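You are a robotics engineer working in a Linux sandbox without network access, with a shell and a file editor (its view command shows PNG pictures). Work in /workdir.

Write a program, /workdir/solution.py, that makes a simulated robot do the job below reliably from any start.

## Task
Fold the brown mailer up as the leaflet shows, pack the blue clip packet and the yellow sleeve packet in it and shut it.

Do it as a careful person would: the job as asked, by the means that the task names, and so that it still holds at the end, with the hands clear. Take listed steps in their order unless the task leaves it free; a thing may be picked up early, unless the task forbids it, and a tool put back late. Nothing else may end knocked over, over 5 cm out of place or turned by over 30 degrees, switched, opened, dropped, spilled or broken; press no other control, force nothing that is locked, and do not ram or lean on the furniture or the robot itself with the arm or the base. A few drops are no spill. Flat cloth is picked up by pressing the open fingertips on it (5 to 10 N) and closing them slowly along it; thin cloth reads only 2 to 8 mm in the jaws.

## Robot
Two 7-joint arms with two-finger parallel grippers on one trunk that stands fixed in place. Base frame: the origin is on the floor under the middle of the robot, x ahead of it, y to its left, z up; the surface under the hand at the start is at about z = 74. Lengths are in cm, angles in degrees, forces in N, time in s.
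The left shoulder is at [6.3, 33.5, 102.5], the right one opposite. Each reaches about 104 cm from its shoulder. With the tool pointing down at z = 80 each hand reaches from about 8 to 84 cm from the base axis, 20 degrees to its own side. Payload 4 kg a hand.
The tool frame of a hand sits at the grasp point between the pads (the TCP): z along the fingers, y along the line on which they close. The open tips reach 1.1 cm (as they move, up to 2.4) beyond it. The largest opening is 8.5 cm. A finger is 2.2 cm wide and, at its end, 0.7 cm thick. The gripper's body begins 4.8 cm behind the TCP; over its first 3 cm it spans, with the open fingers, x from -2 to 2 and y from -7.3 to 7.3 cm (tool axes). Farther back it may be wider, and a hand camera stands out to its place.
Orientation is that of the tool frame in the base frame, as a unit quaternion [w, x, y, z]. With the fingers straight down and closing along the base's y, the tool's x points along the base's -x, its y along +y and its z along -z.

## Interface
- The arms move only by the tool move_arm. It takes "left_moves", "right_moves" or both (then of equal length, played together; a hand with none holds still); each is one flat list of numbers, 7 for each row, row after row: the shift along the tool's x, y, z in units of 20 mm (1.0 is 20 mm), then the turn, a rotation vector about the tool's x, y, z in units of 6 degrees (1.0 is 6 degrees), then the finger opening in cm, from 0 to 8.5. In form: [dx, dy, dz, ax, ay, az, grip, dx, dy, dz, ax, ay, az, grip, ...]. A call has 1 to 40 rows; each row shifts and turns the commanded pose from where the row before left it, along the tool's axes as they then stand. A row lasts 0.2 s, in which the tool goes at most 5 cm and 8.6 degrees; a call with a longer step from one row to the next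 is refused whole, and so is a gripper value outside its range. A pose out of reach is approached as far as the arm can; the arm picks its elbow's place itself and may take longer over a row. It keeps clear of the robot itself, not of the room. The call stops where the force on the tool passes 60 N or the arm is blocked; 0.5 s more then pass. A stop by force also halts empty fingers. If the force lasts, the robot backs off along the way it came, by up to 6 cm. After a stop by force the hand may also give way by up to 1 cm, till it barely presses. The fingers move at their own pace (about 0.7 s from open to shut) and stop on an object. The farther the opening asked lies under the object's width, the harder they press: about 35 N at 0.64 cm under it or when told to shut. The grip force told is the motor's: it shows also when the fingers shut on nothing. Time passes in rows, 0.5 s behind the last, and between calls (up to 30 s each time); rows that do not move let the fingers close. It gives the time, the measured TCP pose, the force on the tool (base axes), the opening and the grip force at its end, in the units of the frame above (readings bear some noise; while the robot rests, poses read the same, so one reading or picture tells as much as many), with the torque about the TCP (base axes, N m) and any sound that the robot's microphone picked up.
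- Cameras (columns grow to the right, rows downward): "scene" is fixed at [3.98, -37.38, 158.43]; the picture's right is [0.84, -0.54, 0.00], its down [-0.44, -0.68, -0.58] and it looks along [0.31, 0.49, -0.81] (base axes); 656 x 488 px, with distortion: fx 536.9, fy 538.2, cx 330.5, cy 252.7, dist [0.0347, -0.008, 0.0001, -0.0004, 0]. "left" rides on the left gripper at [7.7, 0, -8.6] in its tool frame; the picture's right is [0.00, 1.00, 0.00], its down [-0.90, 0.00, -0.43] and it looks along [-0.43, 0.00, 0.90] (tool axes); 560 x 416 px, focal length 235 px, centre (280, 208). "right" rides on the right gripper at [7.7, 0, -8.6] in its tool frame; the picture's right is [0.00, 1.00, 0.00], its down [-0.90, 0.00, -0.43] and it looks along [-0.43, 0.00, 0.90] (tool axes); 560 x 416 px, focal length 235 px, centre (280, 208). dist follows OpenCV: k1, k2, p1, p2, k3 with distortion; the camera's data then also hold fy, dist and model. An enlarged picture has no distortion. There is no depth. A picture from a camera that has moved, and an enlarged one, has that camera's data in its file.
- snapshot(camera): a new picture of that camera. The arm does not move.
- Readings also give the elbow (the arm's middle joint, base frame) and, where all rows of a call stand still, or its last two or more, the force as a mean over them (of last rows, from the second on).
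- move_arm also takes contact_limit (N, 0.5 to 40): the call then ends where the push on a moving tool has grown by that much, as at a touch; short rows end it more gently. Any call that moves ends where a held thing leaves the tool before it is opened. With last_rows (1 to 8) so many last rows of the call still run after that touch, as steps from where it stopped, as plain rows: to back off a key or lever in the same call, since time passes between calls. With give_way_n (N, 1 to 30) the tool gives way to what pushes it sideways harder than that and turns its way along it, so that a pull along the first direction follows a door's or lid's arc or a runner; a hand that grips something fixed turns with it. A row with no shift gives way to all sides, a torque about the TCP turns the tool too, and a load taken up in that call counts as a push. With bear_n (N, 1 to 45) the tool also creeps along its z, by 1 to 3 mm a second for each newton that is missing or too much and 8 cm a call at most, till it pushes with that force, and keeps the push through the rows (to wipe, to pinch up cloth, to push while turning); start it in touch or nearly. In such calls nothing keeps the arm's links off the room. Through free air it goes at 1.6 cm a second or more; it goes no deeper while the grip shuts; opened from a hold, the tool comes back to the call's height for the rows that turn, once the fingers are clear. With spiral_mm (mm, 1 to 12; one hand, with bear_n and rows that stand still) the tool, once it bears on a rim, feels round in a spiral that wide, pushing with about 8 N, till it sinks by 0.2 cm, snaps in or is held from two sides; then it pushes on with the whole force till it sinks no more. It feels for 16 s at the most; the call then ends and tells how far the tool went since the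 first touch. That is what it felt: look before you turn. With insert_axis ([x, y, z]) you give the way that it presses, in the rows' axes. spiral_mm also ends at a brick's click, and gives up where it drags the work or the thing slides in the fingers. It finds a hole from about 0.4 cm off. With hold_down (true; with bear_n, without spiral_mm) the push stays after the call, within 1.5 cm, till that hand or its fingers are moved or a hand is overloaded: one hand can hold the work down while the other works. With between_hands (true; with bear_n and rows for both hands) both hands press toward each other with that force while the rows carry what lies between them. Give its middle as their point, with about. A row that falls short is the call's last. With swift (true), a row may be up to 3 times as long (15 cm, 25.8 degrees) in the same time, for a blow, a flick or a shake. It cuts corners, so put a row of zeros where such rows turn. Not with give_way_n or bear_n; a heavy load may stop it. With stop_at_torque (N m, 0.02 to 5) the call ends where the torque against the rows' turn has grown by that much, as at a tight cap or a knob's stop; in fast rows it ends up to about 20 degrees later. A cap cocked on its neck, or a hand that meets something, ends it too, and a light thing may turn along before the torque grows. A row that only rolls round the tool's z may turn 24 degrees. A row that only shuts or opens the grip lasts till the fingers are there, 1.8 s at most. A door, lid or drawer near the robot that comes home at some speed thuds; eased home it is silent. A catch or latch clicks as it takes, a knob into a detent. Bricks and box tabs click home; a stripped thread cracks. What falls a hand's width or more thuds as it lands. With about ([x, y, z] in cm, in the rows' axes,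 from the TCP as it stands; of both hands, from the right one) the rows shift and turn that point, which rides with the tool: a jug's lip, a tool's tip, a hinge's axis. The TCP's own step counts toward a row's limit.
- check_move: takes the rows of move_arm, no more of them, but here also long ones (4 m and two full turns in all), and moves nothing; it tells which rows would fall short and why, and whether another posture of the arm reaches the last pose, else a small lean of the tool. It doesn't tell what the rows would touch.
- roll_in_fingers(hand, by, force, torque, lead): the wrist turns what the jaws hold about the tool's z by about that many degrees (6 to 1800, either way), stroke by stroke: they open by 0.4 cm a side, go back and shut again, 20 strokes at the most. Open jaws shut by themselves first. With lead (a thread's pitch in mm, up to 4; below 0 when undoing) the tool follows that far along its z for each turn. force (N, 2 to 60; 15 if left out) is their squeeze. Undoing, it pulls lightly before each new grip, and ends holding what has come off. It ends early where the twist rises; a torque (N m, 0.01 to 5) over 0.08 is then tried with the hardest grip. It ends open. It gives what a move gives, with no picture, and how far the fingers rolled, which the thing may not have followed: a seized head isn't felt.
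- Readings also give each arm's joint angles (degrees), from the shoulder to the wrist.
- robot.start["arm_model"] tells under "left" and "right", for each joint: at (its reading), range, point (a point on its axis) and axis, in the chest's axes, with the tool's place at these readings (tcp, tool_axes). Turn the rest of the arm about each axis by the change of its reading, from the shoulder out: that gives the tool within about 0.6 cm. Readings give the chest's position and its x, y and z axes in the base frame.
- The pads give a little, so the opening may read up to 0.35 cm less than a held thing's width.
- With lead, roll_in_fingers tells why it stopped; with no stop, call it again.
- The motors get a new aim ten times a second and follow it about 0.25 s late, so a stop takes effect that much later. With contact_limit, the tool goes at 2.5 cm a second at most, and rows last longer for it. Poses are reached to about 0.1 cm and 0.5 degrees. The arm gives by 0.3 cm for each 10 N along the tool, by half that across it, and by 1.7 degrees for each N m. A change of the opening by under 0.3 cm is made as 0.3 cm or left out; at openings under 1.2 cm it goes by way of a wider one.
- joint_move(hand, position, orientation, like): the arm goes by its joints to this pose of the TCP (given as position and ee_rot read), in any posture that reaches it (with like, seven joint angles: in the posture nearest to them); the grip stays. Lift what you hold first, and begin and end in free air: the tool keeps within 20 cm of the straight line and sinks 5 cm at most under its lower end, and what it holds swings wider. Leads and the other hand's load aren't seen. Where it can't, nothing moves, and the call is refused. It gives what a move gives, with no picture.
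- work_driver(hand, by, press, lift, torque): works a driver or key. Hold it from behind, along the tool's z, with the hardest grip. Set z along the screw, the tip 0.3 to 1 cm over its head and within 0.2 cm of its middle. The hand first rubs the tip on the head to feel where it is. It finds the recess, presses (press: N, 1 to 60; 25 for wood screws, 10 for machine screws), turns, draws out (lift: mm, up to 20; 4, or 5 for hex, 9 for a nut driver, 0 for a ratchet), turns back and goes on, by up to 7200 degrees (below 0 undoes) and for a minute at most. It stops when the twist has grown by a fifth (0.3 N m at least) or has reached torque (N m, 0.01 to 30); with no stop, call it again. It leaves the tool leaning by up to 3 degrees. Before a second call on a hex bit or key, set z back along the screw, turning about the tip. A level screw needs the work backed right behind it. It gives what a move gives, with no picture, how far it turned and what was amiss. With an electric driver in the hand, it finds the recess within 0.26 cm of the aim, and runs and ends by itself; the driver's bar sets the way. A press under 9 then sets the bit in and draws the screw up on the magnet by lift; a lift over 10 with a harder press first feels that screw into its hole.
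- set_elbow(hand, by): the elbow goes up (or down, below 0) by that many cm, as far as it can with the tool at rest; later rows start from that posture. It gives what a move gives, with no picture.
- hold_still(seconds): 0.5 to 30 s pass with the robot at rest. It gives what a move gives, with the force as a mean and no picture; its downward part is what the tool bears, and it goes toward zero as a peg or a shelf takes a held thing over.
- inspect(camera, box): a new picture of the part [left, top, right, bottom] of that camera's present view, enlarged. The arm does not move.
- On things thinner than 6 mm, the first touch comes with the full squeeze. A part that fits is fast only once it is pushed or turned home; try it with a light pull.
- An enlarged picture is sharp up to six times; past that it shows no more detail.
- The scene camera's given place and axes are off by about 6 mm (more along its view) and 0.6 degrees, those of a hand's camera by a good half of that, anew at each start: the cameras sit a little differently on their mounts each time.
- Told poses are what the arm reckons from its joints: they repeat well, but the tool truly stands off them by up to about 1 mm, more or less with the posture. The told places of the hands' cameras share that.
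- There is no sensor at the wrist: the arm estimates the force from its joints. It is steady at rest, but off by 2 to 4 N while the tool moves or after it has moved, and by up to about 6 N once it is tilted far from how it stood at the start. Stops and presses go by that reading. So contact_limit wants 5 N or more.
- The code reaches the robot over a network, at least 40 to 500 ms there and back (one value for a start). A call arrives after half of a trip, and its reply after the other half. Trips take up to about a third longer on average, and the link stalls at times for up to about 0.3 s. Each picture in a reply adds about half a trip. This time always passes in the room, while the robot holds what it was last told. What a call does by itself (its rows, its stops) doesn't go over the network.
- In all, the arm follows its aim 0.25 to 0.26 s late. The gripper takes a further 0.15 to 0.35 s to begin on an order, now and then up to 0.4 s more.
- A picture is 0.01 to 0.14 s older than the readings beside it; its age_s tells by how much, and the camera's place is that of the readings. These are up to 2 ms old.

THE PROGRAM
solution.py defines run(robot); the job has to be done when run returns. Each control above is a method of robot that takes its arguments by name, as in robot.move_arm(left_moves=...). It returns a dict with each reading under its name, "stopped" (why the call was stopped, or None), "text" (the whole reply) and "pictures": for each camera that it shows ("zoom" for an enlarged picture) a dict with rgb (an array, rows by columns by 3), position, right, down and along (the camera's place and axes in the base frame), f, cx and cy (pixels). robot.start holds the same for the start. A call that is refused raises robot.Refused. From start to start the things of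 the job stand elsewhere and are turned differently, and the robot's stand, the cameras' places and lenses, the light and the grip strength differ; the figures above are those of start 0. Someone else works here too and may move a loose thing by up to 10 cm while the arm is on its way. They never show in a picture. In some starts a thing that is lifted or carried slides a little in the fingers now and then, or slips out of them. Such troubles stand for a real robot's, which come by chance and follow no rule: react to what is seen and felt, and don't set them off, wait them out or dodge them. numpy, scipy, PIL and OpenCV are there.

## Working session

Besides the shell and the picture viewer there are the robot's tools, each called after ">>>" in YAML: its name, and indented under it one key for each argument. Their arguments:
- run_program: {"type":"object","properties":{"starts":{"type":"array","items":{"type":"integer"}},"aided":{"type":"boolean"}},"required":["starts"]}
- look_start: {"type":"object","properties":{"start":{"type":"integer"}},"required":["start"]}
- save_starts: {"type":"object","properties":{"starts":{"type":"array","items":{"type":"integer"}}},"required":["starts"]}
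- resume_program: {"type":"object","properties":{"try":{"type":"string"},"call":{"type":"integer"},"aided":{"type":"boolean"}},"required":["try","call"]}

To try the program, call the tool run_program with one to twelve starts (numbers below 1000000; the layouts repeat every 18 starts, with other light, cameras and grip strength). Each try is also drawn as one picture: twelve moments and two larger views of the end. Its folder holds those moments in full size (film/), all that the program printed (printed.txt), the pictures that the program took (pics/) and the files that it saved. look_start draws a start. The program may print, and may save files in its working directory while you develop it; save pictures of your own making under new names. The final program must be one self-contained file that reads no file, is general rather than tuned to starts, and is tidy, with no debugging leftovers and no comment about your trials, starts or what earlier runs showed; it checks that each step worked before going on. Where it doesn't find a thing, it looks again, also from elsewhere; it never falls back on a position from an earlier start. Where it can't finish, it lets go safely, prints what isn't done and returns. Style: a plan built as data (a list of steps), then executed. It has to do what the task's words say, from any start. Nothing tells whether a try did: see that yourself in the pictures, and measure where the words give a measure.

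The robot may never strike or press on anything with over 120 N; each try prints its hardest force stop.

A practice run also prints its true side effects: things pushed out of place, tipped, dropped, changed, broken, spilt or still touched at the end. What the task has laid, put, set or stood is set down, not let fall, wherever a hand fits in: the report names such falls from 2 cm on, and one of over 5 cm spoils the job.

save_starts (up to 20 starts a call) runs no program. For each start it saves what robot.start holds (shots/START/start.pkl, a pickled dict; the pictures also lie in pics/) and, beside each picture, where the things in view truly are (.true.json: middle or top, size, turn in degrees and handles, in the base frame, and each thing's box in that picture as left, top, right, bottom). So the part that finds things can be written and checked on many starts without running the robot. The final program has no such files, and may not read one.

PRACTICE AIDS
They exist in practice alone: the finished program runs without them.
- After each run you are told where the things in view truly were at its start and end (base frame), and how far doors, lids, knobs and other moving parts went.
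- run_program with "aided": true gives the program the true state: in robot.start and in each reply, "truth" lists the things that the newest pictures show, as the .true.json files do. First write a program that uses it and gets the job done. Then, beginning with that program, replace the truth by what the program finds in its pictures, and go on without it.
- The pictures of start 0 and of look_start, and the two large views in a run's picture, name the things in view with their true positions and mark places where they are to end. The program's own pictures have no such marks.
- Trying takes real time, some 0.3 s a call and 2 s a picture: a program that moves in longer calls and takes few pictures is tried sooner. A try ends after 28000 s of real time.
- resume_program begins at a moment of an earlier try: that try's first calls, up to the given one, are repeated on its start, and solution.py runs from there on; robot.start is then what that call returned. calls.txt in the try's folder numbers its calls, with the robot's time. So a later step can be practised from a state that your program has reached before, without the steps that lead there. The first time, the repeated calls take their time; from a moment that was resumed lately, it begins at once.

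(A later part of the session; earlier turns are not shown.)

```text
truly, parts that move: brown mailer back wall turns from 90 (shut) to 0 (open) degrees: -0 at the start, -0 to 160.8 on the way, 91.1 at the end; brown mailer right back ear turns from 90 (shut) to 0 (open) degrees: 0 at the start, -77.3 to 159.9 on the way, 89.5 at the end; brown mailer right outer wall turns from 90 (shut) to 0 (open) degrees: -0 at the start, -0 to 90.5 on the way, 89.5 at the end; brown mailer right lid wing turns from 90 (shut) to 0 (open) degrees: 0 at the start, 0 to 165.8 on the way, 98.2 at the end; brown mailer lid turns from 90 (shut) to 0 (open) degrees: -0 at the start, -77.6 to 91.4 on the way, 91.4 at the end; brown mailer right wall top turns from 90 (shut) to 0 (open) degrees: -0 at the start, -0.1 to 99.4 on the way, 91.6 at the end; brown mailer right inner wall turns from 90 (shut) to 0 (open) degrees: -0 at the start, -0.1 to 109.5 on the way, 87.7 at the end; brown mailer left back ear turns from 90 (shut) to 0 (open) degrees: 0 at the start, -77.3 to 167.9 on the way, 89.7 at the end
The mailer is folded, packed and shut.

start 60: the program ran to its end; ended at 777 s after 392 calls; force stops 1, the hardest at 60 N; side effects: none; picture: runs/061_start60/film.png
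truly, at the start (base frame, cm): brown mailer middle [40.9, 18.2, 74.1], turned -68.0 degrees; blue clip packet middle [53.1, -19.0, 76.2], turned -158.0 degrees; brown mailer inside top [41.3, 18.3, 74.3], turned -68.0 degrees; yellow sleeve packet middle [49.7, -10.7, 76.2], turned -158.0 degrees; brown mailer left back ear middle [44.2, 31.1, 74.1], turned to 0.0 degrees (shut 90.0, open 0.0); brown mailer left lid wing middle [52.0, 33.4, 74.1], turned to 0.0 degrees (shut 90.0, open 0.0); brown mailer left outer wall middle [36.4, 29.1, 74.1], turned to -0.0 degrees (shut 90.0, open 0.0); brown mailer back wall middle [48.4, 21.3, 74.1], turned to -0.0 degrees (shut 90.0, open 0.0); brown mailer left wall top middle [35.2, 32.1, 74.1], turned to -0.0 degrees (shut 90.0, open 0.0); brown mailer lid middle [55.7, 24.3, 74.1], turned to -0.0 degrees (shut 90.0, open 0.0); brown mailer left inner wall middle [33.9, 35.1, 74.1], turned to -0.0 degrees (shut 90.0, open 0.0); spares work board middle [51.0, -13.9, 74.7], turned -158.0 degrees; brown mailer left front ear middle [29.4, 25.1, 74.1], turned to -0.0 degrees (shut 90.0, open 0.0); brown mailer tuck flap middle [62.7, 27.1, 74.1], turned to -0.0 degrees (shut 90.0, open 0.0); brown mailer front wall middle [33.4, 15.1, 74.1], turned to 0.0 degrees (shut 90.0, open 0.0); brown mailer right inner wall middle [47.8, 1.3, 74.1], turned to -0.0 degrees (shut 90.0, open 0.0)
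truly, at the end (base frame, cm): brown mailer middle [39.8, 9.7, 74.1], turned -95.0 degrees; blue clip packet middle [39.7, 9.6, 75.1], turned 178.0 degrees; brown mailer inside top [40.2, 9.6, 74.3], turned -95.0 degrees; yellow sleeve packet middle [40.1, 9.7, 76.8], turned 176.0 degrees; brown mailer left lid wing middle [42.9, 16.8, 84.8], turned to 98.7 degrees (shut 90.0, open 0.0); brown mailer right lid wing middle [41.6, 1.1, 84.8], turned to 72.5 degrees (shut 90.0, open 0.0); brown mailer tuck flap middle [41.3, 9.5, 90.6], turned to 68.7 degrees (shut 90.0, open 0.0); brown mailer left wall top middle [40.6, 18.1, 80.0], turned to 93.1 degrees (shut 90.0, open 0.0); brown mailer right wall top middle [39.1, 1.2, 80.0], turned to 94.9 degrees (shut 90.0, open 0.0); brown mailer lid middle [44.3, 9.3, 85.0], turned to 5.1 degrees (shut 90.0, open 0.0); brown mailer left outer wall middle [40.6, 18.5, 77.1], turned to 89.6 degrees (shut 90.0, open 0.0); brown mailer left inner wall middle [40.6, 17.8, 77.1], turned to 86.2 degrees (shut 90.0, open 0.0); brown mailer right outer wall middle [39.1, 0.8, 77.1], turned to 89.6 degrees (shut 90.0, open 0.0); brown mailer right inner wall middle [39.1, 1.6, 77.1], turned to 84.4 degrees (shut 90.0, open 0.0); brown mailer front wall middle [34.7, 10.1, 77.1], turned to 90.1 degrees (shut 90.0, open 0.0); spares work board middle [51.1, -14.1, 74.7], turned -158.0 degrees
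truly, parts that move: brown mailer left back ear turns from 90 (shut) to 0 (open) degrees: 0 at the start, -76.5 to 163.8 on the way, 89.5 at the end; brown mailer left lid wing turns from 90 (shut) to 0 (open) degrees: 0 at the start, 0 to 167.2 on the way, 98.7 at the end; brown mailer left outer wall turns from 90 (shut) to 0 (open) degrees: -0 at the start, -0 to 90.6 on the way, 89.6 at the end; brown mailer back wall turns from 90 (shut) to 0 (open) degrees: -0 at the start, -0 to 160.6 on the way, 91 at the end; brown mailer left wall top turns from 90 (shut) to 0 (open) degrees: -0 at the start, -0 to 98.7 on the way, 93.1 at the end; brown mailer lid turns from 90 (shut) to 0 (open) degrees: -0 at the start, -77.7 to 28.7 on the way, 5.1 at the end; brown mailer left inner wall turns from 90 (shut) to 0 (open) degrees: -0 at the start, -0.1 to 104.2 on the way, 86.2 at the end; brown mailer left front ear turns from 90 (shut) to 0 (open) degrees: -0 at the start, -49.5 to 162.6 on the way, 89.6 at the end
Could not pack the yellow packet this time: the yellow packet has shifted in the fingers
Could not shut the lid this time: the right hand stopped: it fell short
While drawing back: the right hand stopped: it fell short
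Could not shut the lid this time: the right hand stopped: it fell short
While drawing back: the left hand stopped: stopped in row 3 (left hand): the force on the tool passed its limit at 60 N (the readings are from after the stop); the commanded pose is now the measured one
Could not shut the lid this time: the right hand stopped: it fell short
Not done: shut the lid

start 62: the program ran to its end; ended at 739 s after 372 calls; force stops 0; side effects: none; picture: runs/061_start62/film.png
truly, at the start (base frame, cm): brown mailer middle [41.0, 20.7, 74.1], turned -60.0 degrees; blue clip packet middle [51.3, -23.7, 76.2], turned -131.0 degrees; brown mailer inside top [41.3, 20.9, 74.3], turned -60.0 degrees; yellow sleeve packet middle [44.5, -17.8, 76.2], turned -131.0 degrees; brown mailer left lid wing middle [49.9, 37.3, 74.1], turned to 0.0 degrees (shut 90.0, open 0.0); brown mailer lid middle [54.9, 28.8, 74.1], turned to -0.0 degrees (shut 90.0, open 0.0); brown mailer tuck flap middle [61.4, 32.6, 74.1], turned to -0.0 degrees (shut 90.0, open 0.0); brown mailer left back ear middle [42.5, 34.0, 74.1], turned to 0.0 degrees (shut 90.0, open 0.0); spares work board middle [47.1, -20.1, 74.7], turned -131.0 degrees; brown mailer back wall middle [48.0, 24.8, 74.1], turned to -0.0 degrees (shut 90.0, open 0.0); brown mailer right lid wing middle [59.8, 20.3, 74.1], turned to 0.0 degrees (shut 90.0, open 0.0); brown mailer left outer wall middle [35.1, 30.9, 74.1], turned to -0.0 degrees (shut 90.0, open 0.0); brown mailer left wall top middle [33.4, 33.7, 74.1], turned to -0.0 degrees (shut 90.0, open 0.0); brown mailer right back ear middle [53.3, 15.4, 74.1], turned to 0.0 degrees (shut 90.0, open 0.0); brown mailer left inner wall middle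 [31.8, 36.5, 74.1], turned to -0.0 degrees (shut 90.0, open 0.0); brown mailer right outer wall middle [46.9, 10.5, 74.1], turned to -0.0 degrees (shut 90.0, open 0.0)
truly, at the end (base frame, cm): brown mailer left wall top middle [42.1, 28.9, 80.0], turned to 94.1 degrees (shut 90.0, open 0.0); brown mailer right wall top middle [44.0, 12.0, 80.0], turned to 91.7 degrees (shut 90.0, open 0.0); brown mailer left outer wall middle [42.1, 29.3, 77.1], turned to 89.6 degrees (shut 90.0, open 0.0); brown mailer left lid wing middle [42.4, 27.8, 77.7], turned to 99.7 degrees (shut 90.0, open 0.0); brown mailer left inner wall middle [42.2, 28.6, 77.1], turned to 85.2 degrees (shut 90.0, open 0.0); brown mailer right lid wing middle [44.0, 13.2, 77.7], turned to 99.6 degrees (shut 90.0, open 0.0); brown mailer right outer wall middle [44.1, 11.7, 77.1], turned to 89.5 degrees (shut 90.0, open 0.0); brown mailer right inner wall middle [44.0, 12.4, 77.2], turned to 87.6 degrees (shut 90.0, open 0.0); brown mailer lid middle [43.1, 20.5, 79.8], turned to 91.4 degrees (shut 90.0, open 0.0); brown mailer front wall middle [37.9, 19.9, 77.1], turned to 89.3 degrees (shut 90.0, open 0.0); brown mailer tuck flap middle [38.2, 19.9, 77.0], turned to 88.1 degrees (shut 90.0, open 0.0); brown mailer back wall middle [48.2, 21.0, 77.1], turned to 91.1 degrees (shut 90.0, open 0.0); spares work board middle [47.1, -20.1, 74.7], turned -131.0 degrees; mailer leaflet middle [78.2, 7.4, 87.3], turned -95.0 degrees
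truly, parts that move: brown mailer left lid wing turns from 90 (shut) to 0 (open) degrees: 0 at the start, 0 to 168.3 on the way, 99.7 at the end; brown mailer lid turns from 90 (shut) to 0 (open) degrees: -0 at the start, -77.5 to 91.4 on the way, 91.4 at the end; brown mailer tuck flap turns from 90 (shut) to 0 (open) degrees: -0 at the start, -0 to 113.1 on the way, 88.1 at the end; brown mailer left back ear turns from 90 (shut) to 0 (open) degrees: 0 at the start, -76.7 to 166 on the way, 90 at the end; brown mailer back wall turns from 90 (shut) to 0 (open) degrees: -0 at the start, -0 to 160.6 on the way, 91.1 at the end; brown mailer right lid wing turns from 90 (shut) to 0 (open) degrees: 0 at the start, 0 to 168.5 on the way, 99.6 at the end; brown mailer left outer wall turns from 90 (shut) to 0 (open) degrees: -0 at the start, -0 to 90.6 on the way, 89.6 at the end; brown mailer left wall top turns from 90 (shut) to 0 (open) degrees: -0 at the start, -0.1 to 98.8 on the way, 94.1 at the end
Could not pack the blue packet this time: something is in the way of the blue packet
Could not pack the blue packet this time: something is in the way of the blue packet
Could not pack the blue packet this time: something is in the way of the blue packet
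Could not pack the blue packet this time: something is in the way of the blue packet
The mailer is folded, packed and shut.

start 64: the program ran to its end; ended at 701 s after 332 calls; force stops 0; side effects: none; picture: runs/061_start64/film.png
truly, at the start (base frame, cm): brown mailer middle [39.0, 18.7, 74.1], turned -91.0 degrees; blue clip packet middle [45.9, -17.6, 76.2], turned -109.0 degrees; brown mailer inside top [39.4, 18.6, 74.3], turned -91.0 degrees; yellow sleeve packet middle [37.4, -14.7, 76.2], turned -109.0 degrees; brown mailer left lid wing middle [55.2, 28.3, 74.1], turned to 0.0 degrees (shut 90.0, open 0.0); brown mailer left back ear middle [47.1, 29.3, 74.1], turned to 0.0 degrees (shut 90.0, open 0.0); spares work board middle [40.7, -15.8, 74.7], turned -109.0 degrees; brown mailer left wall top middle [39.2, 33.7, 74.1], turned to -0.0 degrees (shut 90.0, open 0.0); brown mailer left inner wall middle [39.3, 36.9, 74.1], turned to -0.0 degrees (shut 90.0, open 0.0); brown mailer left outer wall middle [39.2, 30.5, 74.1], turned to -0.0 degrees (shut 90.0, open 0.0); brown mailer lid middle [55.1, 18.4, 74.1], turned to -0.0 degrees (shut 90.0, open 0.0); brown mailer back wall middle [47.2, 18.5, 74.1], turned to -0.0 degrees (shut 90.0, open 0.0); brown mailer tuck flap middle [62.6, 18.3, 74.1], turned to -0.0 degrees (shut 90.0, open 0.0); brown mailer right inner wall middle [38.8, 0.4, 74.1], turned to -0.0 degrees (shut 90.0, open 0.0); brown mailer left front ear middle [31.2, 29.5, 74.1], turned to -0.0 degrees (shut 90.0, open 0.0); brown mailer right wall top middle [38.8, 3.6, 74.1], turned to -0.0 degrees (shut 90.0, open 0.0)
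truly, at the end (base frame, cm): brown mailer middle [43.1, 20.0, 74.1], turned -83.0 degrees; blue clip packet middle [43.0, -16.6, 76.2], turned -109.0 degrees; brown mailer inside top [43.5, 20.1, 74.3], turned -83.0 degrees; yellow sleeve packet middle [36.6, -14.3, 76.2], turned -108.0 degrees; brown mailer right lid wing middle [50.7, 13.6, 85.3], turned to 100.8 degrees (shut 90.0, open 0.0); brown mailer left lid wing middle [48.9, 28.1, 85.3], turned to 99.3 degrees (shut 90.0, open 0.0); brown mailer left wall top middle [42.1, 28.5, 80.0], turned to 94.3 degrees (shut 90.0, open 0.0); brown mailer tuck flap middle [54.0, 21.3, 90.2], turned to 53.0 degrees (shut 90.0, open 0.0); brown mailer right wall top middle [44.2, 11.6, 80.0], turned to 92.0 degrees (shut 90.0, open 0.0); brown mailer left outer wall middle [42.1, 28.8, 77.1], turned to 89.6 degrees (shut 90.0, open 0.0); brown mailer left inner wall middle [42.2, 28.1, 77.1], turned to 85.0 degrees (shut 90.0, open 0.0); brown mailer lid middle [51.4, 21.0, 83.9], turned to -39.8 degrees (shut 90.0, open 0.0); brown mailer right outer wall middle [44.2, 11.2, 77.1], turned to 89.5 degrees (shut 90.0, open 0.0); brown mailer right back ear middle [47.0, 11.9, 77.0], turned to 89.4 degrees (shut 90.0, open 0.0); brown mailer right inner wall middle [44.1, 11.9, 77.2], turned to 87.3 degrees (shut 90.0, open 0.0); brown mailer front wall middle [38.0, 19.4, 77.1], turned to 89.6 degrees (shut 90.0, open 0.0)
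truly, parts that move: brown mailer left lid wing turns from 90 (shut) to 0 (open) degrees: 0 at the start, 0 to 167.7 on the way, 99.3 at the end; brown mailer left back ear turns from 90 (shut) to 0 (open) degrees: 0 at the start, -76.3 to 162.2 on the way, 89.7 at the end; brown mailer left wall top turns from 90 (shut) to 0 (open) degrees: -0 at the start, -0 to 99 on the way, 94.3 at the end; brown mailer left inner wall turns from 90 (shut) to 0 (open) degrees: -0 at the start, -0.2 to 105.6 on the way, 85 at the end; brown mailer left outer wall turns from 90 (shut) to 0 (open) degrees: -0 at the start, -0 to 90.6 on the way, 89.6 at the end; brown mailer lid turns from 90 (shut) to 0 (open) degrees: -0 at the start, -77.3 to 4.2 on the way, -39.8 at the end; brown mailer back wall turns from 90 (shut) to 0 (open) degrees: -0 at the start, -0 to 160.5 on the way, 90.1 at the end; brown mailer tuck flap turns from 90 (shut) to 0 (open) degrees: -0 at the start, -0 to 104.1 on the way, 53 at the end
Could not pack the blue packet this time: something is in the way of the blue packet
Could not pack the blue packet this time: something is in the way of the blue packet
Could not pack the blue packet this time: something is in the way of the blue packet
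Could not pack the blue packet this time: something is in the way of the blue packet
Could not pack the blue packet this time: something is in the way of the blue packet
Not done: pack the blue packet; pack the yellow packet; shut the lid

start 66: the program ran to its end; ended at 660 s after 344 calls; force stops 0; side effects: none; picture: runs/061_start66/film.png
truly, at the start (base frame, cm): brown mailer middle [35.9, 18.6, 74.1], turned -84.0 degrees; blue clip packet middle [54.2, -20.1, 76.2], turned -54.0 degrees; brown mailer inside top [36.3, 18.6, 74.3], turned -84.0 degrees; yellow sleeve packet middle [46.9, -25.4, 76.2], turned -54.0 degrees; brown mailer lid middle [51.9, 20.2, 74.1], turned to -0.0 degrees (shut 90.0, open 0.0); brown mailer back wall middle [44.0, 19.4, 74.1], turned to -0.0 degrees (shut 90.0, open 0.0); brown mailer left lid wing middle [50.9, 30.0, 74.1], turned to 0.0 degrees (shut 90.0, open 0.0); brown mailer tuck flap middle [59.4, 20.9, 74.1], turned to -0.0 degrees (shut 90.0, open 0.0); brown mailer left back ear middle [42.8, 30.1, 74.1], turned to 0.0 degrees (shut 90.0, open 0.0); brown mailer right lid wing middle [52.9, 10.4, 74.1], turned to 0.0 degrees (shut 90.0, open 0.0); brown mailer right back ear middle [44.9, 8.7, 74.1], turned to 0.0 degrees (shut 90.0, open 0.0); mailer leaflet middle [74.3, 21.3, 87.3], turned -79.0 degrees; brown mailer left outer wall middle [34.8, 30.3, 74.1], turned to -0.0 degrees (shut 90.0, open 0.0); brown mailer left wall top middle [34.4, 33.6, 74.1], turned to -0.0 degrees (shut 90.0, open 0.0); brown mailer right outer wall middle [37.1, 6.9, 74.1], turned to -0.0 degrees (shut 90.0, open 0.0); spares work board middle [49.8, -23.4, 74.7], turned -54.0 degrees
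truly, at the end (base frame, cm): brown mailer left wall top middle [41.4, 28.9, 80.0], turned to 93.8 degrees (shut 90.0, open 0.0); brown mailer right wall top middle [43.7, 12.0, 80.0], turned to 91.8 degrees (shut 90.0, open 0.0); brown mailer left outer wall middle [41.4, 29.2, 77.1], turned to 89.6 degrees (shut 90.0, open 0.0); brown mailer left lid wing middle [41.7, 27.6, 77.7], turned to 101.8 degrees (shut 90.0, open 0.0); brown mailer left inner wall middle [41.5, 28.5, 77.1], turned to 85.4 degrees (shut 90.0, open 0.0); brown mailer right outer wall middle [43.7, 11.7, 77.1], turned to 89.5 degrees (shut 90.0, open 0.0); brown mailer right lid wing middle [43.7, 13.2, 77.7], turned to 99.1 degrees (shut 90.0, open 0.0); brown mailer right inner wall middle [43.6, 12.4, 77.2], turned to 87.5 degrees (shut 90.0, open 0.0); brown mailer lid middle [42.6, 20.4, 79.8], turned to 91.5 degrees (shut 90.0, open 0.0); brown mailer front wall middle [37.4, 19.7, 77.1], turned to 89.3 degrees (shut 90.0, open 0.0); brown mailer tuck flap middle [37.7, 19.8, 77.0], turned to 88.0 degrees (shut 90.0, open 0.0); brown mailer back wall middle [47.6, 21.1, 77.1], turned to 91.1 degrees (shut 90.0, open 0.0); mailer leaflet middle [74.3, 21.3, 87.3], turned -79.0 degrees; spares work board middle [49.8, -23.4, 74.7], turned -54.0 degrees; orange work t-shirt middle [60.4, 65.8, 78.0], its own corners (two of the hem, then the upper outer ends) [[60.7, 77.6, 74.7], [61.5, 64.0, 74.1], [49.7, 75.7, 74.5], [67.0, 73.7, 74.1]], the middle of its top edge [58.4, 52.9, 75.0], 13% lying open
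truly, parts that move: brown mailer lid turns from 90 (shut) to 0 (open) degrees: -0 at the start, -78.6 to 91.5 on the way, 91.5 at the end; brown mailer back wall turns from 90 (shut) to 0 (open) degrees: -0 at the start, -0 to 160.4 on the way, 91.1 at the end; brown mailer left lid wing turns from 90 (shut) to 0 (open) degrees: 0 at the start, 0 to 172 on the way, 101.8 at the end; brown mailer tuck flap turns from 90 (shut) to 0 (open) degrees: -0 at the start, -0 to 112.5 on the way, 88 at the end; brown mailer left back ear turns from 90 (shut) to 0 (open) degrees: 0 at the start, -76 to 165.4 on the way, 89.9 at the end; brown mailer right lid wing turns from 90 (shut) to 0 (open) degrees: 0 at the start, 0 to 167.5 on the way, 99.1 at the end; brown mailer right back ear turns from 90 (shut) to 0 (open) degrees: 0 at the start, -76 to 161.8 on the way, 89.5 at the end; brown mailer left outer wall turns from 90 (shut) to 0 (open) degrees: -0 at the start, -0 to 90.5 on the way, 89.6 at the end
The mailer is folded, packed and shut.

start 67: the program ran to its end; ended at 670 s after 388 calls; force stops 0; side effects: none; picture: runs/061_start67/film.png
truly, at the start (base frame, cm): brown mailer middle [46.1, 16.7, 74.1], turned -70.0 degrees; blue clip packet middle [46.8, -24.0, 76.2], turned -123.0 degrees; brown mailer inside top [46.5, 16.8, 74.3], turned -70.0 degrees; yellow sleeve packet middle [39.2, -19.1, 76.2], turned -123.0 degrees; spares work board middle [42.2, -21.0, 74.7], turned -123.0 degrees; brown mailer right inner wall middle [52.3, -0.6, 74.1], turned to -0.0 degrees (shut 90.0, open 0.0); brown mailer front wall middle [38.5, 13.9, 74.1], turned to 0.0 degrees (shut 90.0, open 0.0); brown mailer left front ear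 middle [35.0, 24.1, 74.1], turned to -0.0 degrees (shut 90.0, open 0.0); brown mailer left outer wall middle [42.2, 27.8, 74.1], turned to -0.0 degrees (shut 90.0, open 0.0); brown mailer right wall top middle [51.2, 2.5, 74.1], turned to -0.0 degrees (shut 90.0, open 0.0); brown mailer left wall top middle [41.1, 30.9, 74.1], turned to -0.0 degrees (shut 90.0, open 0.0); brown mailer back wall middle [53.8, 19.4, 74.1], turned to -0.0 degrees (shut 90.0, open 0.0); brown mailer left back ear middle [50.0, 29.5, 74.1], turned to 0.0 degrees (shut 90.0, open 0.0); brown mailer left inner wall middle [40.0, 33.9, 74.1], turned to -0.0 degrees (shut 90.0, open 0.0); brown mailer right front ear middle [42.3, 3.9, 74.1], turned to -0.0 degrees (shut 90.0, open 0.0); brown mailer right outer wall middle [50.1, 5.5, 74.1], turned to -0.0 degrees (shut 90.0, open 0.0)
truly, at the end (base frame, cm): brown mailer middle [47.6, 16.6, 74.1], turned -84.0 degrees; blue clip packet middle [48.1, 16.6, 75.1], turned -174.0 degrees; brown mailer inside top [48.0, 16.6, 74.3], turned -84.0 degrees; yellow sleeve packet middle [38.6, -18.5, 76.2], turned -123.0 degrees; brown mailer right lid wing middle [55.2, 10.0, 85.2], turned to 99.9 degrees (shut 90.0, open 0.0); brown mailer left lid wing middle [53.7, 24.5, 85.2], turned to 101.8 degrees (shut 90.0, open 0.0); brown mailer left wall top middle [46.8, 25.0, 80.0], turned to 94.1 degrees (shut 90.0, open 0.0); brown mailer tuck flap middle [58.7, 17.7, 90.2], turned to 52.7 degrees (shut 90.0, open 0.0); brown mailer right wall top middle [48.5, 8.1, 80.0], turned to 92.3 degrees (shut 90.0, open 0.0); brown mailer left outer wall middle [46.7, 25.4, 77.1], turned to 89.6 degrees (shut 90.0, open 0.0); brown mailer left front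 ear middle [43.9, 24.7, 77.0], turned to 89.6 degrees (shut 90.0, open 0.0); brown mailer left inner wall middle [46.8, 24.7, 77.1], turned to 85.2 degrees (shut 90.0, open 0.0); brown mailer lid middle [56.0, 17.4, 83.8], turned to -40.6 degrees (shut 90.0, open 0.0); brown mailer right outer wall middle [48.5, 7.8, 77.1], turned to 89.5 degrees (shut 90.0, open 0.0); brown mailer right back ear middle [51.4, 8.4, 77.0], turned to 89.4 degrees (shut 90.0, open 0.0); brown mailer right inner wall middle [48.5, 8.5, 77.2], turned to 87.0 degrees (shut 90.0, open 0.0)
truly, parts that move: brown mailer right inner wall turns from 90 (shut) to 0 (open) degrees: -0 at the start, -0.2 to 109.4 on the way, 87 at the end; brown mailer front wall turns from 90 (shut) to 0 (open) degrees: 0 at the start, 0 to 152.7 on the way, 89.6 at the end; brown mailer left front ear turns from 90 (shut) to 0 (open) degrees: -0 at the start, -50.7 to 162.7 on the way, 89.6 at the end; brown mailer left outer wall turns from 90 (shut) to 0 (open) degrees: -0 at the start, -0 to 90.6 on the way, 89.6 at the end; brown mailer right wall top turns from 90 (shut) to 0 (open) degrees: -0 at the start, -0.1 to 98.9 on the way, 92.3 at the end; brown mailer left wall top turns from 90 (shut) to 0 (open) degrees: -0 at the start, -0 to 98.9 on the way, 94.1 at the end; brown mailer back wall turns from 90 (shut) to 0 (open) degrees: -0 at the start, -0 to 160.6 on the way, 89.9 at the end; brown mailer left back ear turns from 90 (shut) to 0 (open) degrees: 0 at the start, -76.6 to 165.4 on the way, 89.7 at the end
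Could not pack the blue packet this time: something is in the way of the blue packet
Could not pack the blue packet this time: something is in the way of the blue packet
Could not pack the yellow packet this time: the yellow packet cannot be made out
Could not pack the yellow packet this time: the yellow packet cannot be made out
Could not pack the yellow packet this time: the yellow packet cannot be made out
Could not pack the yellow packet this time: the yellow packet cannot be made out
Could not pack the yellow packet this time: the yellow packet cannot be made out
Not done: pack the yellow packet; shut the lid

start 69: the program ran to its end; ended at 639 s after 329 calls; force stops 0; side effects: none; picture: runs/061_start69/film.png
truly, at the start (base frame, cm): brown mailer middle [36.7, 17.3, 74.1], turned -58.0 degrees; blue clip packet middle [47.2, -25.5, 76.2], turned 165.0 degrees; brown mailer inside top [37.0, 17.6, 74.3], turned -58.0 degrees; yellow sleeve packet middle [49.5, -16.8, 76.2], turned 165.0 degrees; spares work board middle [48.6, -20.2, 74.7], turned 165.0 degrees; brown mailer right inner wall middle [46.3, 1.8, 74.1], turned to -0.0 degrees (shut 90.0, open 0.0); brown mailer right wall top middle [44.6, 4.5, 74.1], turned to -0.0 degrees (shut 90.0, open 0.0); brown mailer lid middle [50.3, 25.8, 74.1], turned to -0.0 degrees (shut 90.0, open 0.0); brown mailer back wall middle [43.6, 21.6, 74.1], turned to -0.0 degrees (shut 90.0, open 0.0); brown mailer right lid wing middle [55.5, 17.4, 74.1], turned to 0.0 degrees (shut 90.0, open 0.0); brown mailer right outer wall middle [42.9, 7.3, 74.1], turned to -0.0 degrees (shut 90.0, open 0.0); brown mailer tuck flap middle [56.7, 29.8, 74.1], turned to -0.0 degrees (shut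 90.0, open 0.0); brown mailer left lid wing middle [45.1, 34.2, 74.1], turned to 0.0 degrees (shut 90.0, open 0.0); brown mailer right back ear middle [49.1, 12.4, 74.1], turned to 0.0 degrees (shut 90.0, open 0.0); brown mailer right front ear middle [35.5, 4.0, 74.1], turned to -0.0 degrees (shut 90.0, open 0.0); brown mailer left back ear middle [37.8, 30.7, 74.1], turned to 0.0 degrees (shut 90.0, open 0.0)
truly, at the end (base frame, cm): brown mailer left wall top middle [40.3, 31.0, 80.0], turned to 94.1 degrees (shut 90.0, open 0.0); brown mailer right wall top middle [42.4, 14.1, 80.0], turned to 91.9 degrees (shut 90.0, open 0.0); brown mailer left outer wall middle [40.2, 31.4, 77.1], turned to 89.6 degrees (shut 90.0, open 0.0); brown mailer left lid wing middle [40.5, 29.8, 77.7], turned to 101.7 degrees (shut 90.0, open 0.0); brown mailer left inner wall middle [40.3, 30.6, 77.1], turned to 85.2 degrees (shut 90.0, open 0.0); brown mailer right lid wing middle [42.4, 15.3, 77.7], turned to 99.4 degrees (shut 90.0, open 0.0); brown mailer right outer wall middle [42.5, 13.8, 77.1], turned to 89.5 degrees (shut 90.0, open 0.0); brown mailer right inner wall middle [42.4, 14.5, 77.2], turned to 87.4 degrees (shut 90.0, open 0.0); brown mailer lid middle [41.4, 22.6, 79.8], turned to 91.5 degrees (shut 90.0, open 0.0); brown mailer front wall middle [36.2, 21.9, 77.1], turned to 89.3 degrees (shut 90.0, open 0.0); brown mailer tuck flap middle [36.5, 21.9, 77.0], turned to 88.1 degrees (shut 90.0, open 0.0); brown mailer back wall middle [46.4, 23.2, 77.1], turned to 91.0 degrees (shut 90.0, open 0.0); mailer leaflet middle [76.5, 15.6, 87.3], turned -95.0 degrees; spares work board middle [48.6, -20.2, 74.7], turned 165.0 degrees
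truly, parts that move: brown mailer right inner wall turns from 90 (shut) to 0 (open) degrees: -0 at the start, -0.1 to 110.2 on the way, 87.4 at the end; brown mailer right wall top turns from 90 (shut) to 0 (open) degrees: -0 at the start, -0.1 to 98.2 on the way, 91.9 at the end; brown mailer lid turns from 90 (shut) to 0 (open) degrees: -0 at the start, -78.2 to 91.5 on the way, 91.5 at the end; brown mailer back wall turns from 90 (shut) to 0 (open) degrees: -0 at the start, -0 to 160.7 on the way, 91 at the end; brown mailer right lid wing turns from 90 (shut) to 0 (open) degrees: 0 at the start, 0 to 168 on the way, 99.4 at the end; brown mailer right outer wall turns from 90 (shut) to 0 (open) degrees: -0 at the start, -0 to 90.5 on the way, 89.5 at the end; brown mailer tuck flap turns from 90 (shut) to 0 (open) degrees: -0 at the start, -0 to 112.2 on the way, 88.1 at the end; brown mailer left lid wing turns from 90 (shut) to 0 (open) degrees: 0 at the start, 0 to 172 on the way, 101.7 at the end
The mailer is folded, packed and shut.

start 71: the program ran to its end; ended at 745 s after 397 calls; force stops 0; side effects: none; picture: runs/061_start71/film.png
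truly, at the start (base frame, cm): brown mailer middle [32.4, 18.3, 74.1], turned -119.0 degrees; blue clip packet middle [39.9, -20.6, 76.2], turned 78.0 degrees; brown mailer inside top [32.7, 18.1, 74.3], turned -119.0 degrees; yellow sleeve packet middle [48.7, -22.5, 76.2], turned 78.0 degrees; brown mailer left lid wing middle [51.2, 19.0, 74.1], turned to 0.0 degrees (shut 90.0, open 0.0); brown mailer left back ear middle [44.6, 23.8, 74.1], turned to 0.0 degrees (shut 90.0, open 0.0); brown mailer lid middle [46.4, 10.4, 74.1], turned to -0.0 degrees (shut 90.0, open 0.0); spares work board middle [45.3, -21.7, 74.7], turned 78.0 degrees; brown mailer back wall middle [39.5, 14.3, 74.1], turned to -0.0 degrees (shut 90.0, open 0.0); brown mailer tuck flap middle [53.0, 6.8, 74.1], turned to -0.0 degrees (shut 90.0, open 0.0); brown mailer left outer wall middle [38.1, 28.6, 74.1], turned to -0.0 degrees (shut 90.0, open 0.0); brown mailer left wall top middle [39.7, 31.4, 74.1], turned to -0.0 degrees (shut 90.0, open 0.0); brown mailer left inner wall middle [41.3, 34.2, 74.1], turned to -0.0 degrees (shut 90.0, open 0.0); brown mailer right lid wing middle [41.6, 1.8, 74.1], turned to 0.0 degrees (shut 90.0, open 0.0); brown mailer right back ear middle [34.1, 5.0, 74.1], turned to 0.0 degrees (shut 90.0, open 0.0); brown mailer left front ear middle [30.7, 31.5, 74.1], turned to -0.0 degrees (shut 90.0, open 0.0)
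truly, at the end (base frame, cm): brown mailer left wall top middle [39.1, 32.8, 80.0], turned to 94.2 degrees (shut 90.0, open 0.0); brown mailer right wall top middle [41.9, 16.0, 80.0], turned to 91.9 degrees (shut 90.0, open 0.0); brown mailer left outer wall middle [39.0, 33.2, 77.1], turned to 89.6 degrees (shut 90.0, open 0.0); brown mailer left lid wing middle [39.4, 31.7, 77.7], turned to 100.0 degrees (shut 90.0, open 0.0); brown mailer left inner wall middle [39.1, 32.5, 77.1], turned to 85.1 degrees (shut 90.0, open 0.0); brown mailer right lid wing middle [41.9, 16.9, 77.7], turned to 90.0 degrees (shut 90.0, open 0.0); brown mailer right outer wall middle [42.0, 15.7, 77.1], turned to 89.5 degrees (shut 90.0, open 0.0); brown mailer right inner wall middle [41.9, 16.4, 77.2], turned to 87.4 degrees (shut 90.0, open 0.0); brown mailer lid middle [40.5, 24.4, 79.8], turned to 91.4 degrees (shut 90.0, open 0.0); brown mailer front wall middle [35.4, 23.6, 77.1], turned to 89.3 degrees (shut 90.0, open 0.0); brown mailer tuck flap middle [35.7, 23.6, 77.0], turned to 88.1 degrees (shut 90.0, open 0.0); brown mailer back wall middle [45.5, 25.3, 77.1], turned to 91.1 degrees (shut 90.0, open 0.0); mailer leaflet middle [74.6, -2.6, 87.3], turned -93.0 degrees; spares work board middle [45.3, -21.7, 74.7], turned 78.0 degrees; orange work t-shirt middle [60.4, 65.9, 78.0], its own corners (two of the hem, then the upper outer ends) [[60.6, 77.6, 74.7], [61.5, 64.0, 74.1], [49.7, 75.7, 74.5], [67.0, 73.7, 74.1]], the middle of its top edge [58.4, 53.0, 75.0], 13% lying open
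truly, parts that move: brown mailer left lid wing turns from 90 (shut) to 0 (open) degrees: 0 at the start, 0 to 168.9 on the way, 100 at the end; brown mailer left back ear turns from 90 (shut) to 0 (open) degrees: 0 at the start, -76.4 to 167.8 on the way, 89.5 at the end; brown mailer lid turns from 90 (shut) to 0 (open) degrees: -0 at the start, -78.4 to 91.5 on the way, 91.4 at the end; brown mailer back wall turns from 90 (shut) to 0 (open) degrees: -0 at the start, -0 to 160.6 on the way, 91.1 at the end; brown mailer tuck flap turns from 90 (shut) to 0 (open) degrees: -0 at the start, -0 to 111.6 on the way, 88.1 at the end; brown mailer left outer wall turns from 90 (shut) to 0 (open) degrees: -0 at the start, -0 to 90.6 on the way, 89.6 at the end; brown mailer left wall top turns from 90 (shut) to 0 (open) degrees: -0 at the start, -0 to 99.1 on the way, 94.2 at the end; brown mailer left inner wall turns from 90 (shut) to 0 (open) degrees: -0 at the start, -0.1 to 109.9 on the way, 85.1 at the end
Could not pack the blue packet this time: something is in the way of the blue packet
Could not pack the blue packet this time: something is in the way of the blue packet
Could not pack the yellow packet this time: the yellow packet has shifted in the fingers
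The mailer is folded, packed and shut.

start 56: the program ran to its end; ended at 147 s after 93 calls; force stops 0; side effects: none; picture: runs/061_start56/film.png
truly, at the start (base frame, cm): brown mailer middle [38.6, 18.3, 74.1], turned -117.0 degrees; blue clip packet middle [49.5, -25.7, 76.2], turned 154.0 degrees; brown mailer inside top [39.0, 18.2, 74.3], turned -117.0 degrees; yellow sleeve packet middle [53.5, -17.6, 76.2], turned 154.0 degrees; brown mailer left inner wall middle [46.9, 34.6, 74.1], turned to -0.0 degrees (shut 90.0, open 0.0); brown mailer left back ear middle [50.6, 24.3, 74.1], turned to 0.0 degrees (shut 90.0, open 0.0); brown mailer left wall top middle [45.4, 31.8, 74.1], turned to -0.0 degrees (shut 90.0, open 0.0); brown mailer left outer wall middle [43.9, 28.9, 74.1], turned to -0.0 degrees (shut 90.0, open 0.0); spares work board middle [52.0, -20.8, 74.7], turned 154.0 degrees; mailer leaflet middle [74.9, 25.4, 87.3], turned -75.0 degrees; brown mailer left lid wing middle [57.4, 19.8, 74.1], turned to 0.0 degrees (shut 90.0, open 0.0); brown mailer left front ear middle [36.4, 31.5, 74.1], turned to -0.0 degrees (shut 90.0, open 0.0); brown mailer back wall middle [45.8, 14.7, 74.1], turned to -0.0 degrees (shut 90.0, open 0.0); brown mailer lid middle [52.9, 11.1, 74.1], turned to -0.0 degrees (shut 90.0, open 0.0); brown mailer right lid wing middle [48.5, 2.3, 74.1], turned to 0.0 degrees (shut 90.0, open 0.0); brown mailer front wall middle [31.4, 22.0, 74.1], turned to 0.0 degrees (shut 90.0, open 0.0)
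truly, at the end (base frame, cm): brown mailer middle [37.1, 13.7, 74.2], turned -86.0 degrees; blue clip packet middle [49.5, -25.7, 76.2], turned 154.0 degrees; brown mailer inside top [37.5, 13.7, 74.3], turned -86.0 degrees; yellow sleeve packet middle [53.5, -17.6, 76.2], turned 154.0 degrees; brown mailer left inner wall middle [35.7, 31.9, 74.2], turned to -0.0 degrees (shut 90.0, open 0.0); brown mailer left wall top middle [36.0, 28.8, 74.2], turned to 0.0 degrees (shut 90.0, open 0.0); brown mailer left outer wall middle [36.2, 25.5, 74.2], turned to 0.0 degrees (shut 90.0, open 0.0); brown mailer right inner wall middle [38.4, -4.5, 74.2], turned to 0.3 degrees (shut 90.0, open 0.0); brown mailer left front ear middle [28.3, 23.8, 74.2], turned to 0.0 degrees (shut 90.0, open 0.0); brown mailer right wall top middle [38.2, -1.3, 74.2], turned to -0.2 degrees (shut 90.0, open 0.0); brown mailer right outer wall middle [37.9, 1.9, 74.2], turned to -0.0 degrees (shut 90.0, open 0.0); brown mailer left back ear middle [44.2, 25.0, 74.2], turned to 0.0 degrees (shut 90.0, open 0.0); brown mailer right back ear middle [45.8, 3.6, 74.2], turned to 0.1 degrees (shut 90.0, open 0.0); brown mailer right front ear middle [29.9, 2.4, 74.2], turned to 0.0 degrees (shut 90.0, open 0.0); brown mailer right lid wing middle [53.8, 5.1, 74.2], turned to 0.0 degrees (shut 90.0, open 0.0); brown mailer front wall middle [29.0, 13.1, 74.2], turned to 0.1 degrees (shut 90.0, open 0.0)
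truly, parts that move: brown mailer left inner wall turns from 90 (shut) to 0 (open) degrees: -0 at the start, -0 to -0 on the way, -0 at the end; brown mailer left back ear turns from 90 (shut) to 0 (open) degrees: 0 at the start, 0 to 0 on the way, 0 at the end; brown mailer left wall top turns from 90 (shut) to 0 (open) degrees: -0 at the start, -0 to -0 on the way, 0 at the end; brown mailer left outer wall turns from 90 (shut) to 0 (open) degrees: -0 at the start, -0 to -0 on the way, 0 at the end; brown mailer left lid wing turns from 90 (shut) to 0 (open) degrees: 0 at the start, 0 to 0 on the way, 0 at the end; brown mailer left front ear turns from 90 (shut) to 0 (open) degrees: -0 at the start, -0 to -0 on the way, 0 at the end; brown mailer back wall turns from 90 (shut) to 0 (open) degrees: -0 at the start, -0 to -0 on the way, -0 at the end; brown mailer lid turns from 90 (shut) to 0 (open) degrees: -0 at the start, -0 to -0 on the way, 0 at the end
Not done: adjust the cameras; raise the front wall; raise the back wall; fold the left ears in; fold the right ears in; roll the right side in; roll the left side in; fold the left wing; fold the flap; fold the right wing; pack the blue packet; pack the yellow packet; shut the lid

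start 59: the program ran to its end; ended at 762 s after 326 calls; force stops 0; side effects: none; picture: runs/061_start59/film.png
truly, at the start (base frame, cm): brown mailer middle [38.3, 6.7, 74.1], turned -61.0 degrees; blue clip packet middle [43.0, -26.8, 76.2], turned 32.0 degrees; brown mailer inside top [38.7, 6.9, 74.3], turned -61.0 degrees; yellow sleeve packet middle [47.9, -34.4, 76.2], turned 32.0 degrees; spares work board middle [46.0, -31.4, 74.7], turned 32.0 degrees; brown mailer back wall middle [45.4, 10.7, 74.1], turned to -0.0 degrees (shut 90.0, open 0.0); brown mailer lid middle [52.3, 14.6, 74.1], turned to -0.0 degrees (shut 90.0, open 0.0); brown mailer right back ear middle [50.5, 1.3, 74.1], turned to 0.0 degrees (shut 90.0, open 0.0); brown mailer left back ear middle [40.0, 20.0, 74.1], turned to 0.0 degrees (shut 90.0, open 0.0); brown mailer right lid wing middle [57.2, 6.0, 74.1], turned to 0.0 degrees (shut 90.0, open 0.0); brown mailer left lid wing middle [47.5, 23.2, 74.1], turned to 0.0 degrees (shut 90.0, open 0.0); brown mailer right outer wall middle [44.1, -3.6, 74.1], turned to -0.0 degrees (shut 90.0, open 0.0); brown mailer left outer wall middle [32.5, 17.0, 74.1], turned to -0.0 degrees (shut 90.0, open 0.0); brown mailer front wall middle [31.3, 2.8, 74.1], turned to 0.0 degrees (shut 90.0, open 0.0); brown mailer tuck flap middle [58.9, 18.3, 74.1], turned to -0.0 degrees (shut 90.0, open 0.0); brown mailer right wall top middle [45.7, -6.4, 74.1], turned to -0.0 degrees (shut 90.0, open 0.0)
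truly, at the end (base frame, cm): brown mailer left wall top middle [43.4, 26.5, 80.0], turned to 94.1 degrees (shut 90.0, open 0.0); brown mailer right wall top middle [45.4, 9.6, 80.0], turned to 91.7 degrees (shut 90.0, open 0.0); brown mailer left outer wall middle [43.4, 26.9, 77.1], turned to 89.6 degrees (shut 90.0, open 0.0); brown mailer left lid wing middle [43.7, 25.4, 77.7], turned to 99.8 degrees (shut 90.0, open 0.0); brown mailer left inner wall middle [43.5, 26.1, 77.1], turned to 85.2 degrees (shut 90.0, open 0.0); brown mailer right outer wall middle [45.4, 9.3, 77.1], turned to 89.5 degrees (shut 90.0, open 0.0); brown mailer right lid wing middle [45.3, 10.9, 77.7], turned to 102.0 degrees (shut 90.0, open 0.0); brown mailer right inner wall middle [45.3, 10.0, 77.2], turned to 87.6 degrees (shut 90.0, open 0.0); brown mailer lid middle [44.5, 18.1, 79.8], turned to 91.5 degrees (shut 90.0, open 0.0); brown mailer front wall middle [39.3, 17.5, 77.1], turned to 89.3 degrees (shut 90.0, open 0.0); brown mailer tuck flap middle [39.6, 17.5, 77.0], turned to 88.1 degrees (shut 90.0, open 0.0); brown mailer back wall middle [49.5, 18.6, 77.1], turned to 91.0 degrees (shut 90.0, open 0.0); mailer leaflet middle [82.5, 9.0, 87.3], turned -99.0 degrees; spares work board middle [46.0, -31.4, 74.7], turned 32.0 degrees; orange work t-shirt middle [65.4, 60.9, 78.0], its own corners (two of the hem, then the upper outer ends) [[65.6, 72.6, 74.7], [66.5, 59.0, 74.1], [54.7, 70.7, 74.5], [72.0, 68.7, 74.1]], the middle of its top edge [63.4, 48.0, 75.0], 13% lying open
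truly, parts that move: brown mailer back wall turns from 90 (shut) to 0 (open) degrees: -0 at the start, -0 to 160.7 on the way, 91 at the end; brown mailer lid turns from 90 (shut) to 0 (open) degrees: -0 at the start, -77.3 to 91.5 on the way, 91.5 at the end; brown mailer right back ear turns from 90 (shut) to 0 (open) degrees: 0 at the start, -76.7 to 161.6 on the way, 89.5 at the end; brown mailer left back ear turns from 90 (shut) to 0 (open) degrees: 0 at the start, -76.7 to 163.2 on the way, 89.8 at the end; brown mailer right lid wing turns from 90 (shut) to 0 (open) degrees: 0 at the start, 0 to 172 on the way, 102 at the end; brown mailer left lid wing turns from 90 (shut) to 0 (open) degrees: 0 at the start, 0 to 168.3 on the way, 99.8 at the end; brown mailer right outer wall turns from 90 (shut) to 0 (open) degrees: -0 at the start, -0 to 90.6 on the way, 89.5 at the end; brown mailer left outer wall turns from 90 (shut) to 0 (open) degrees: -0 at the start, -0 to 90.6 on the way, 89.6 at the end
The mailer is folded, packed and shut.
```

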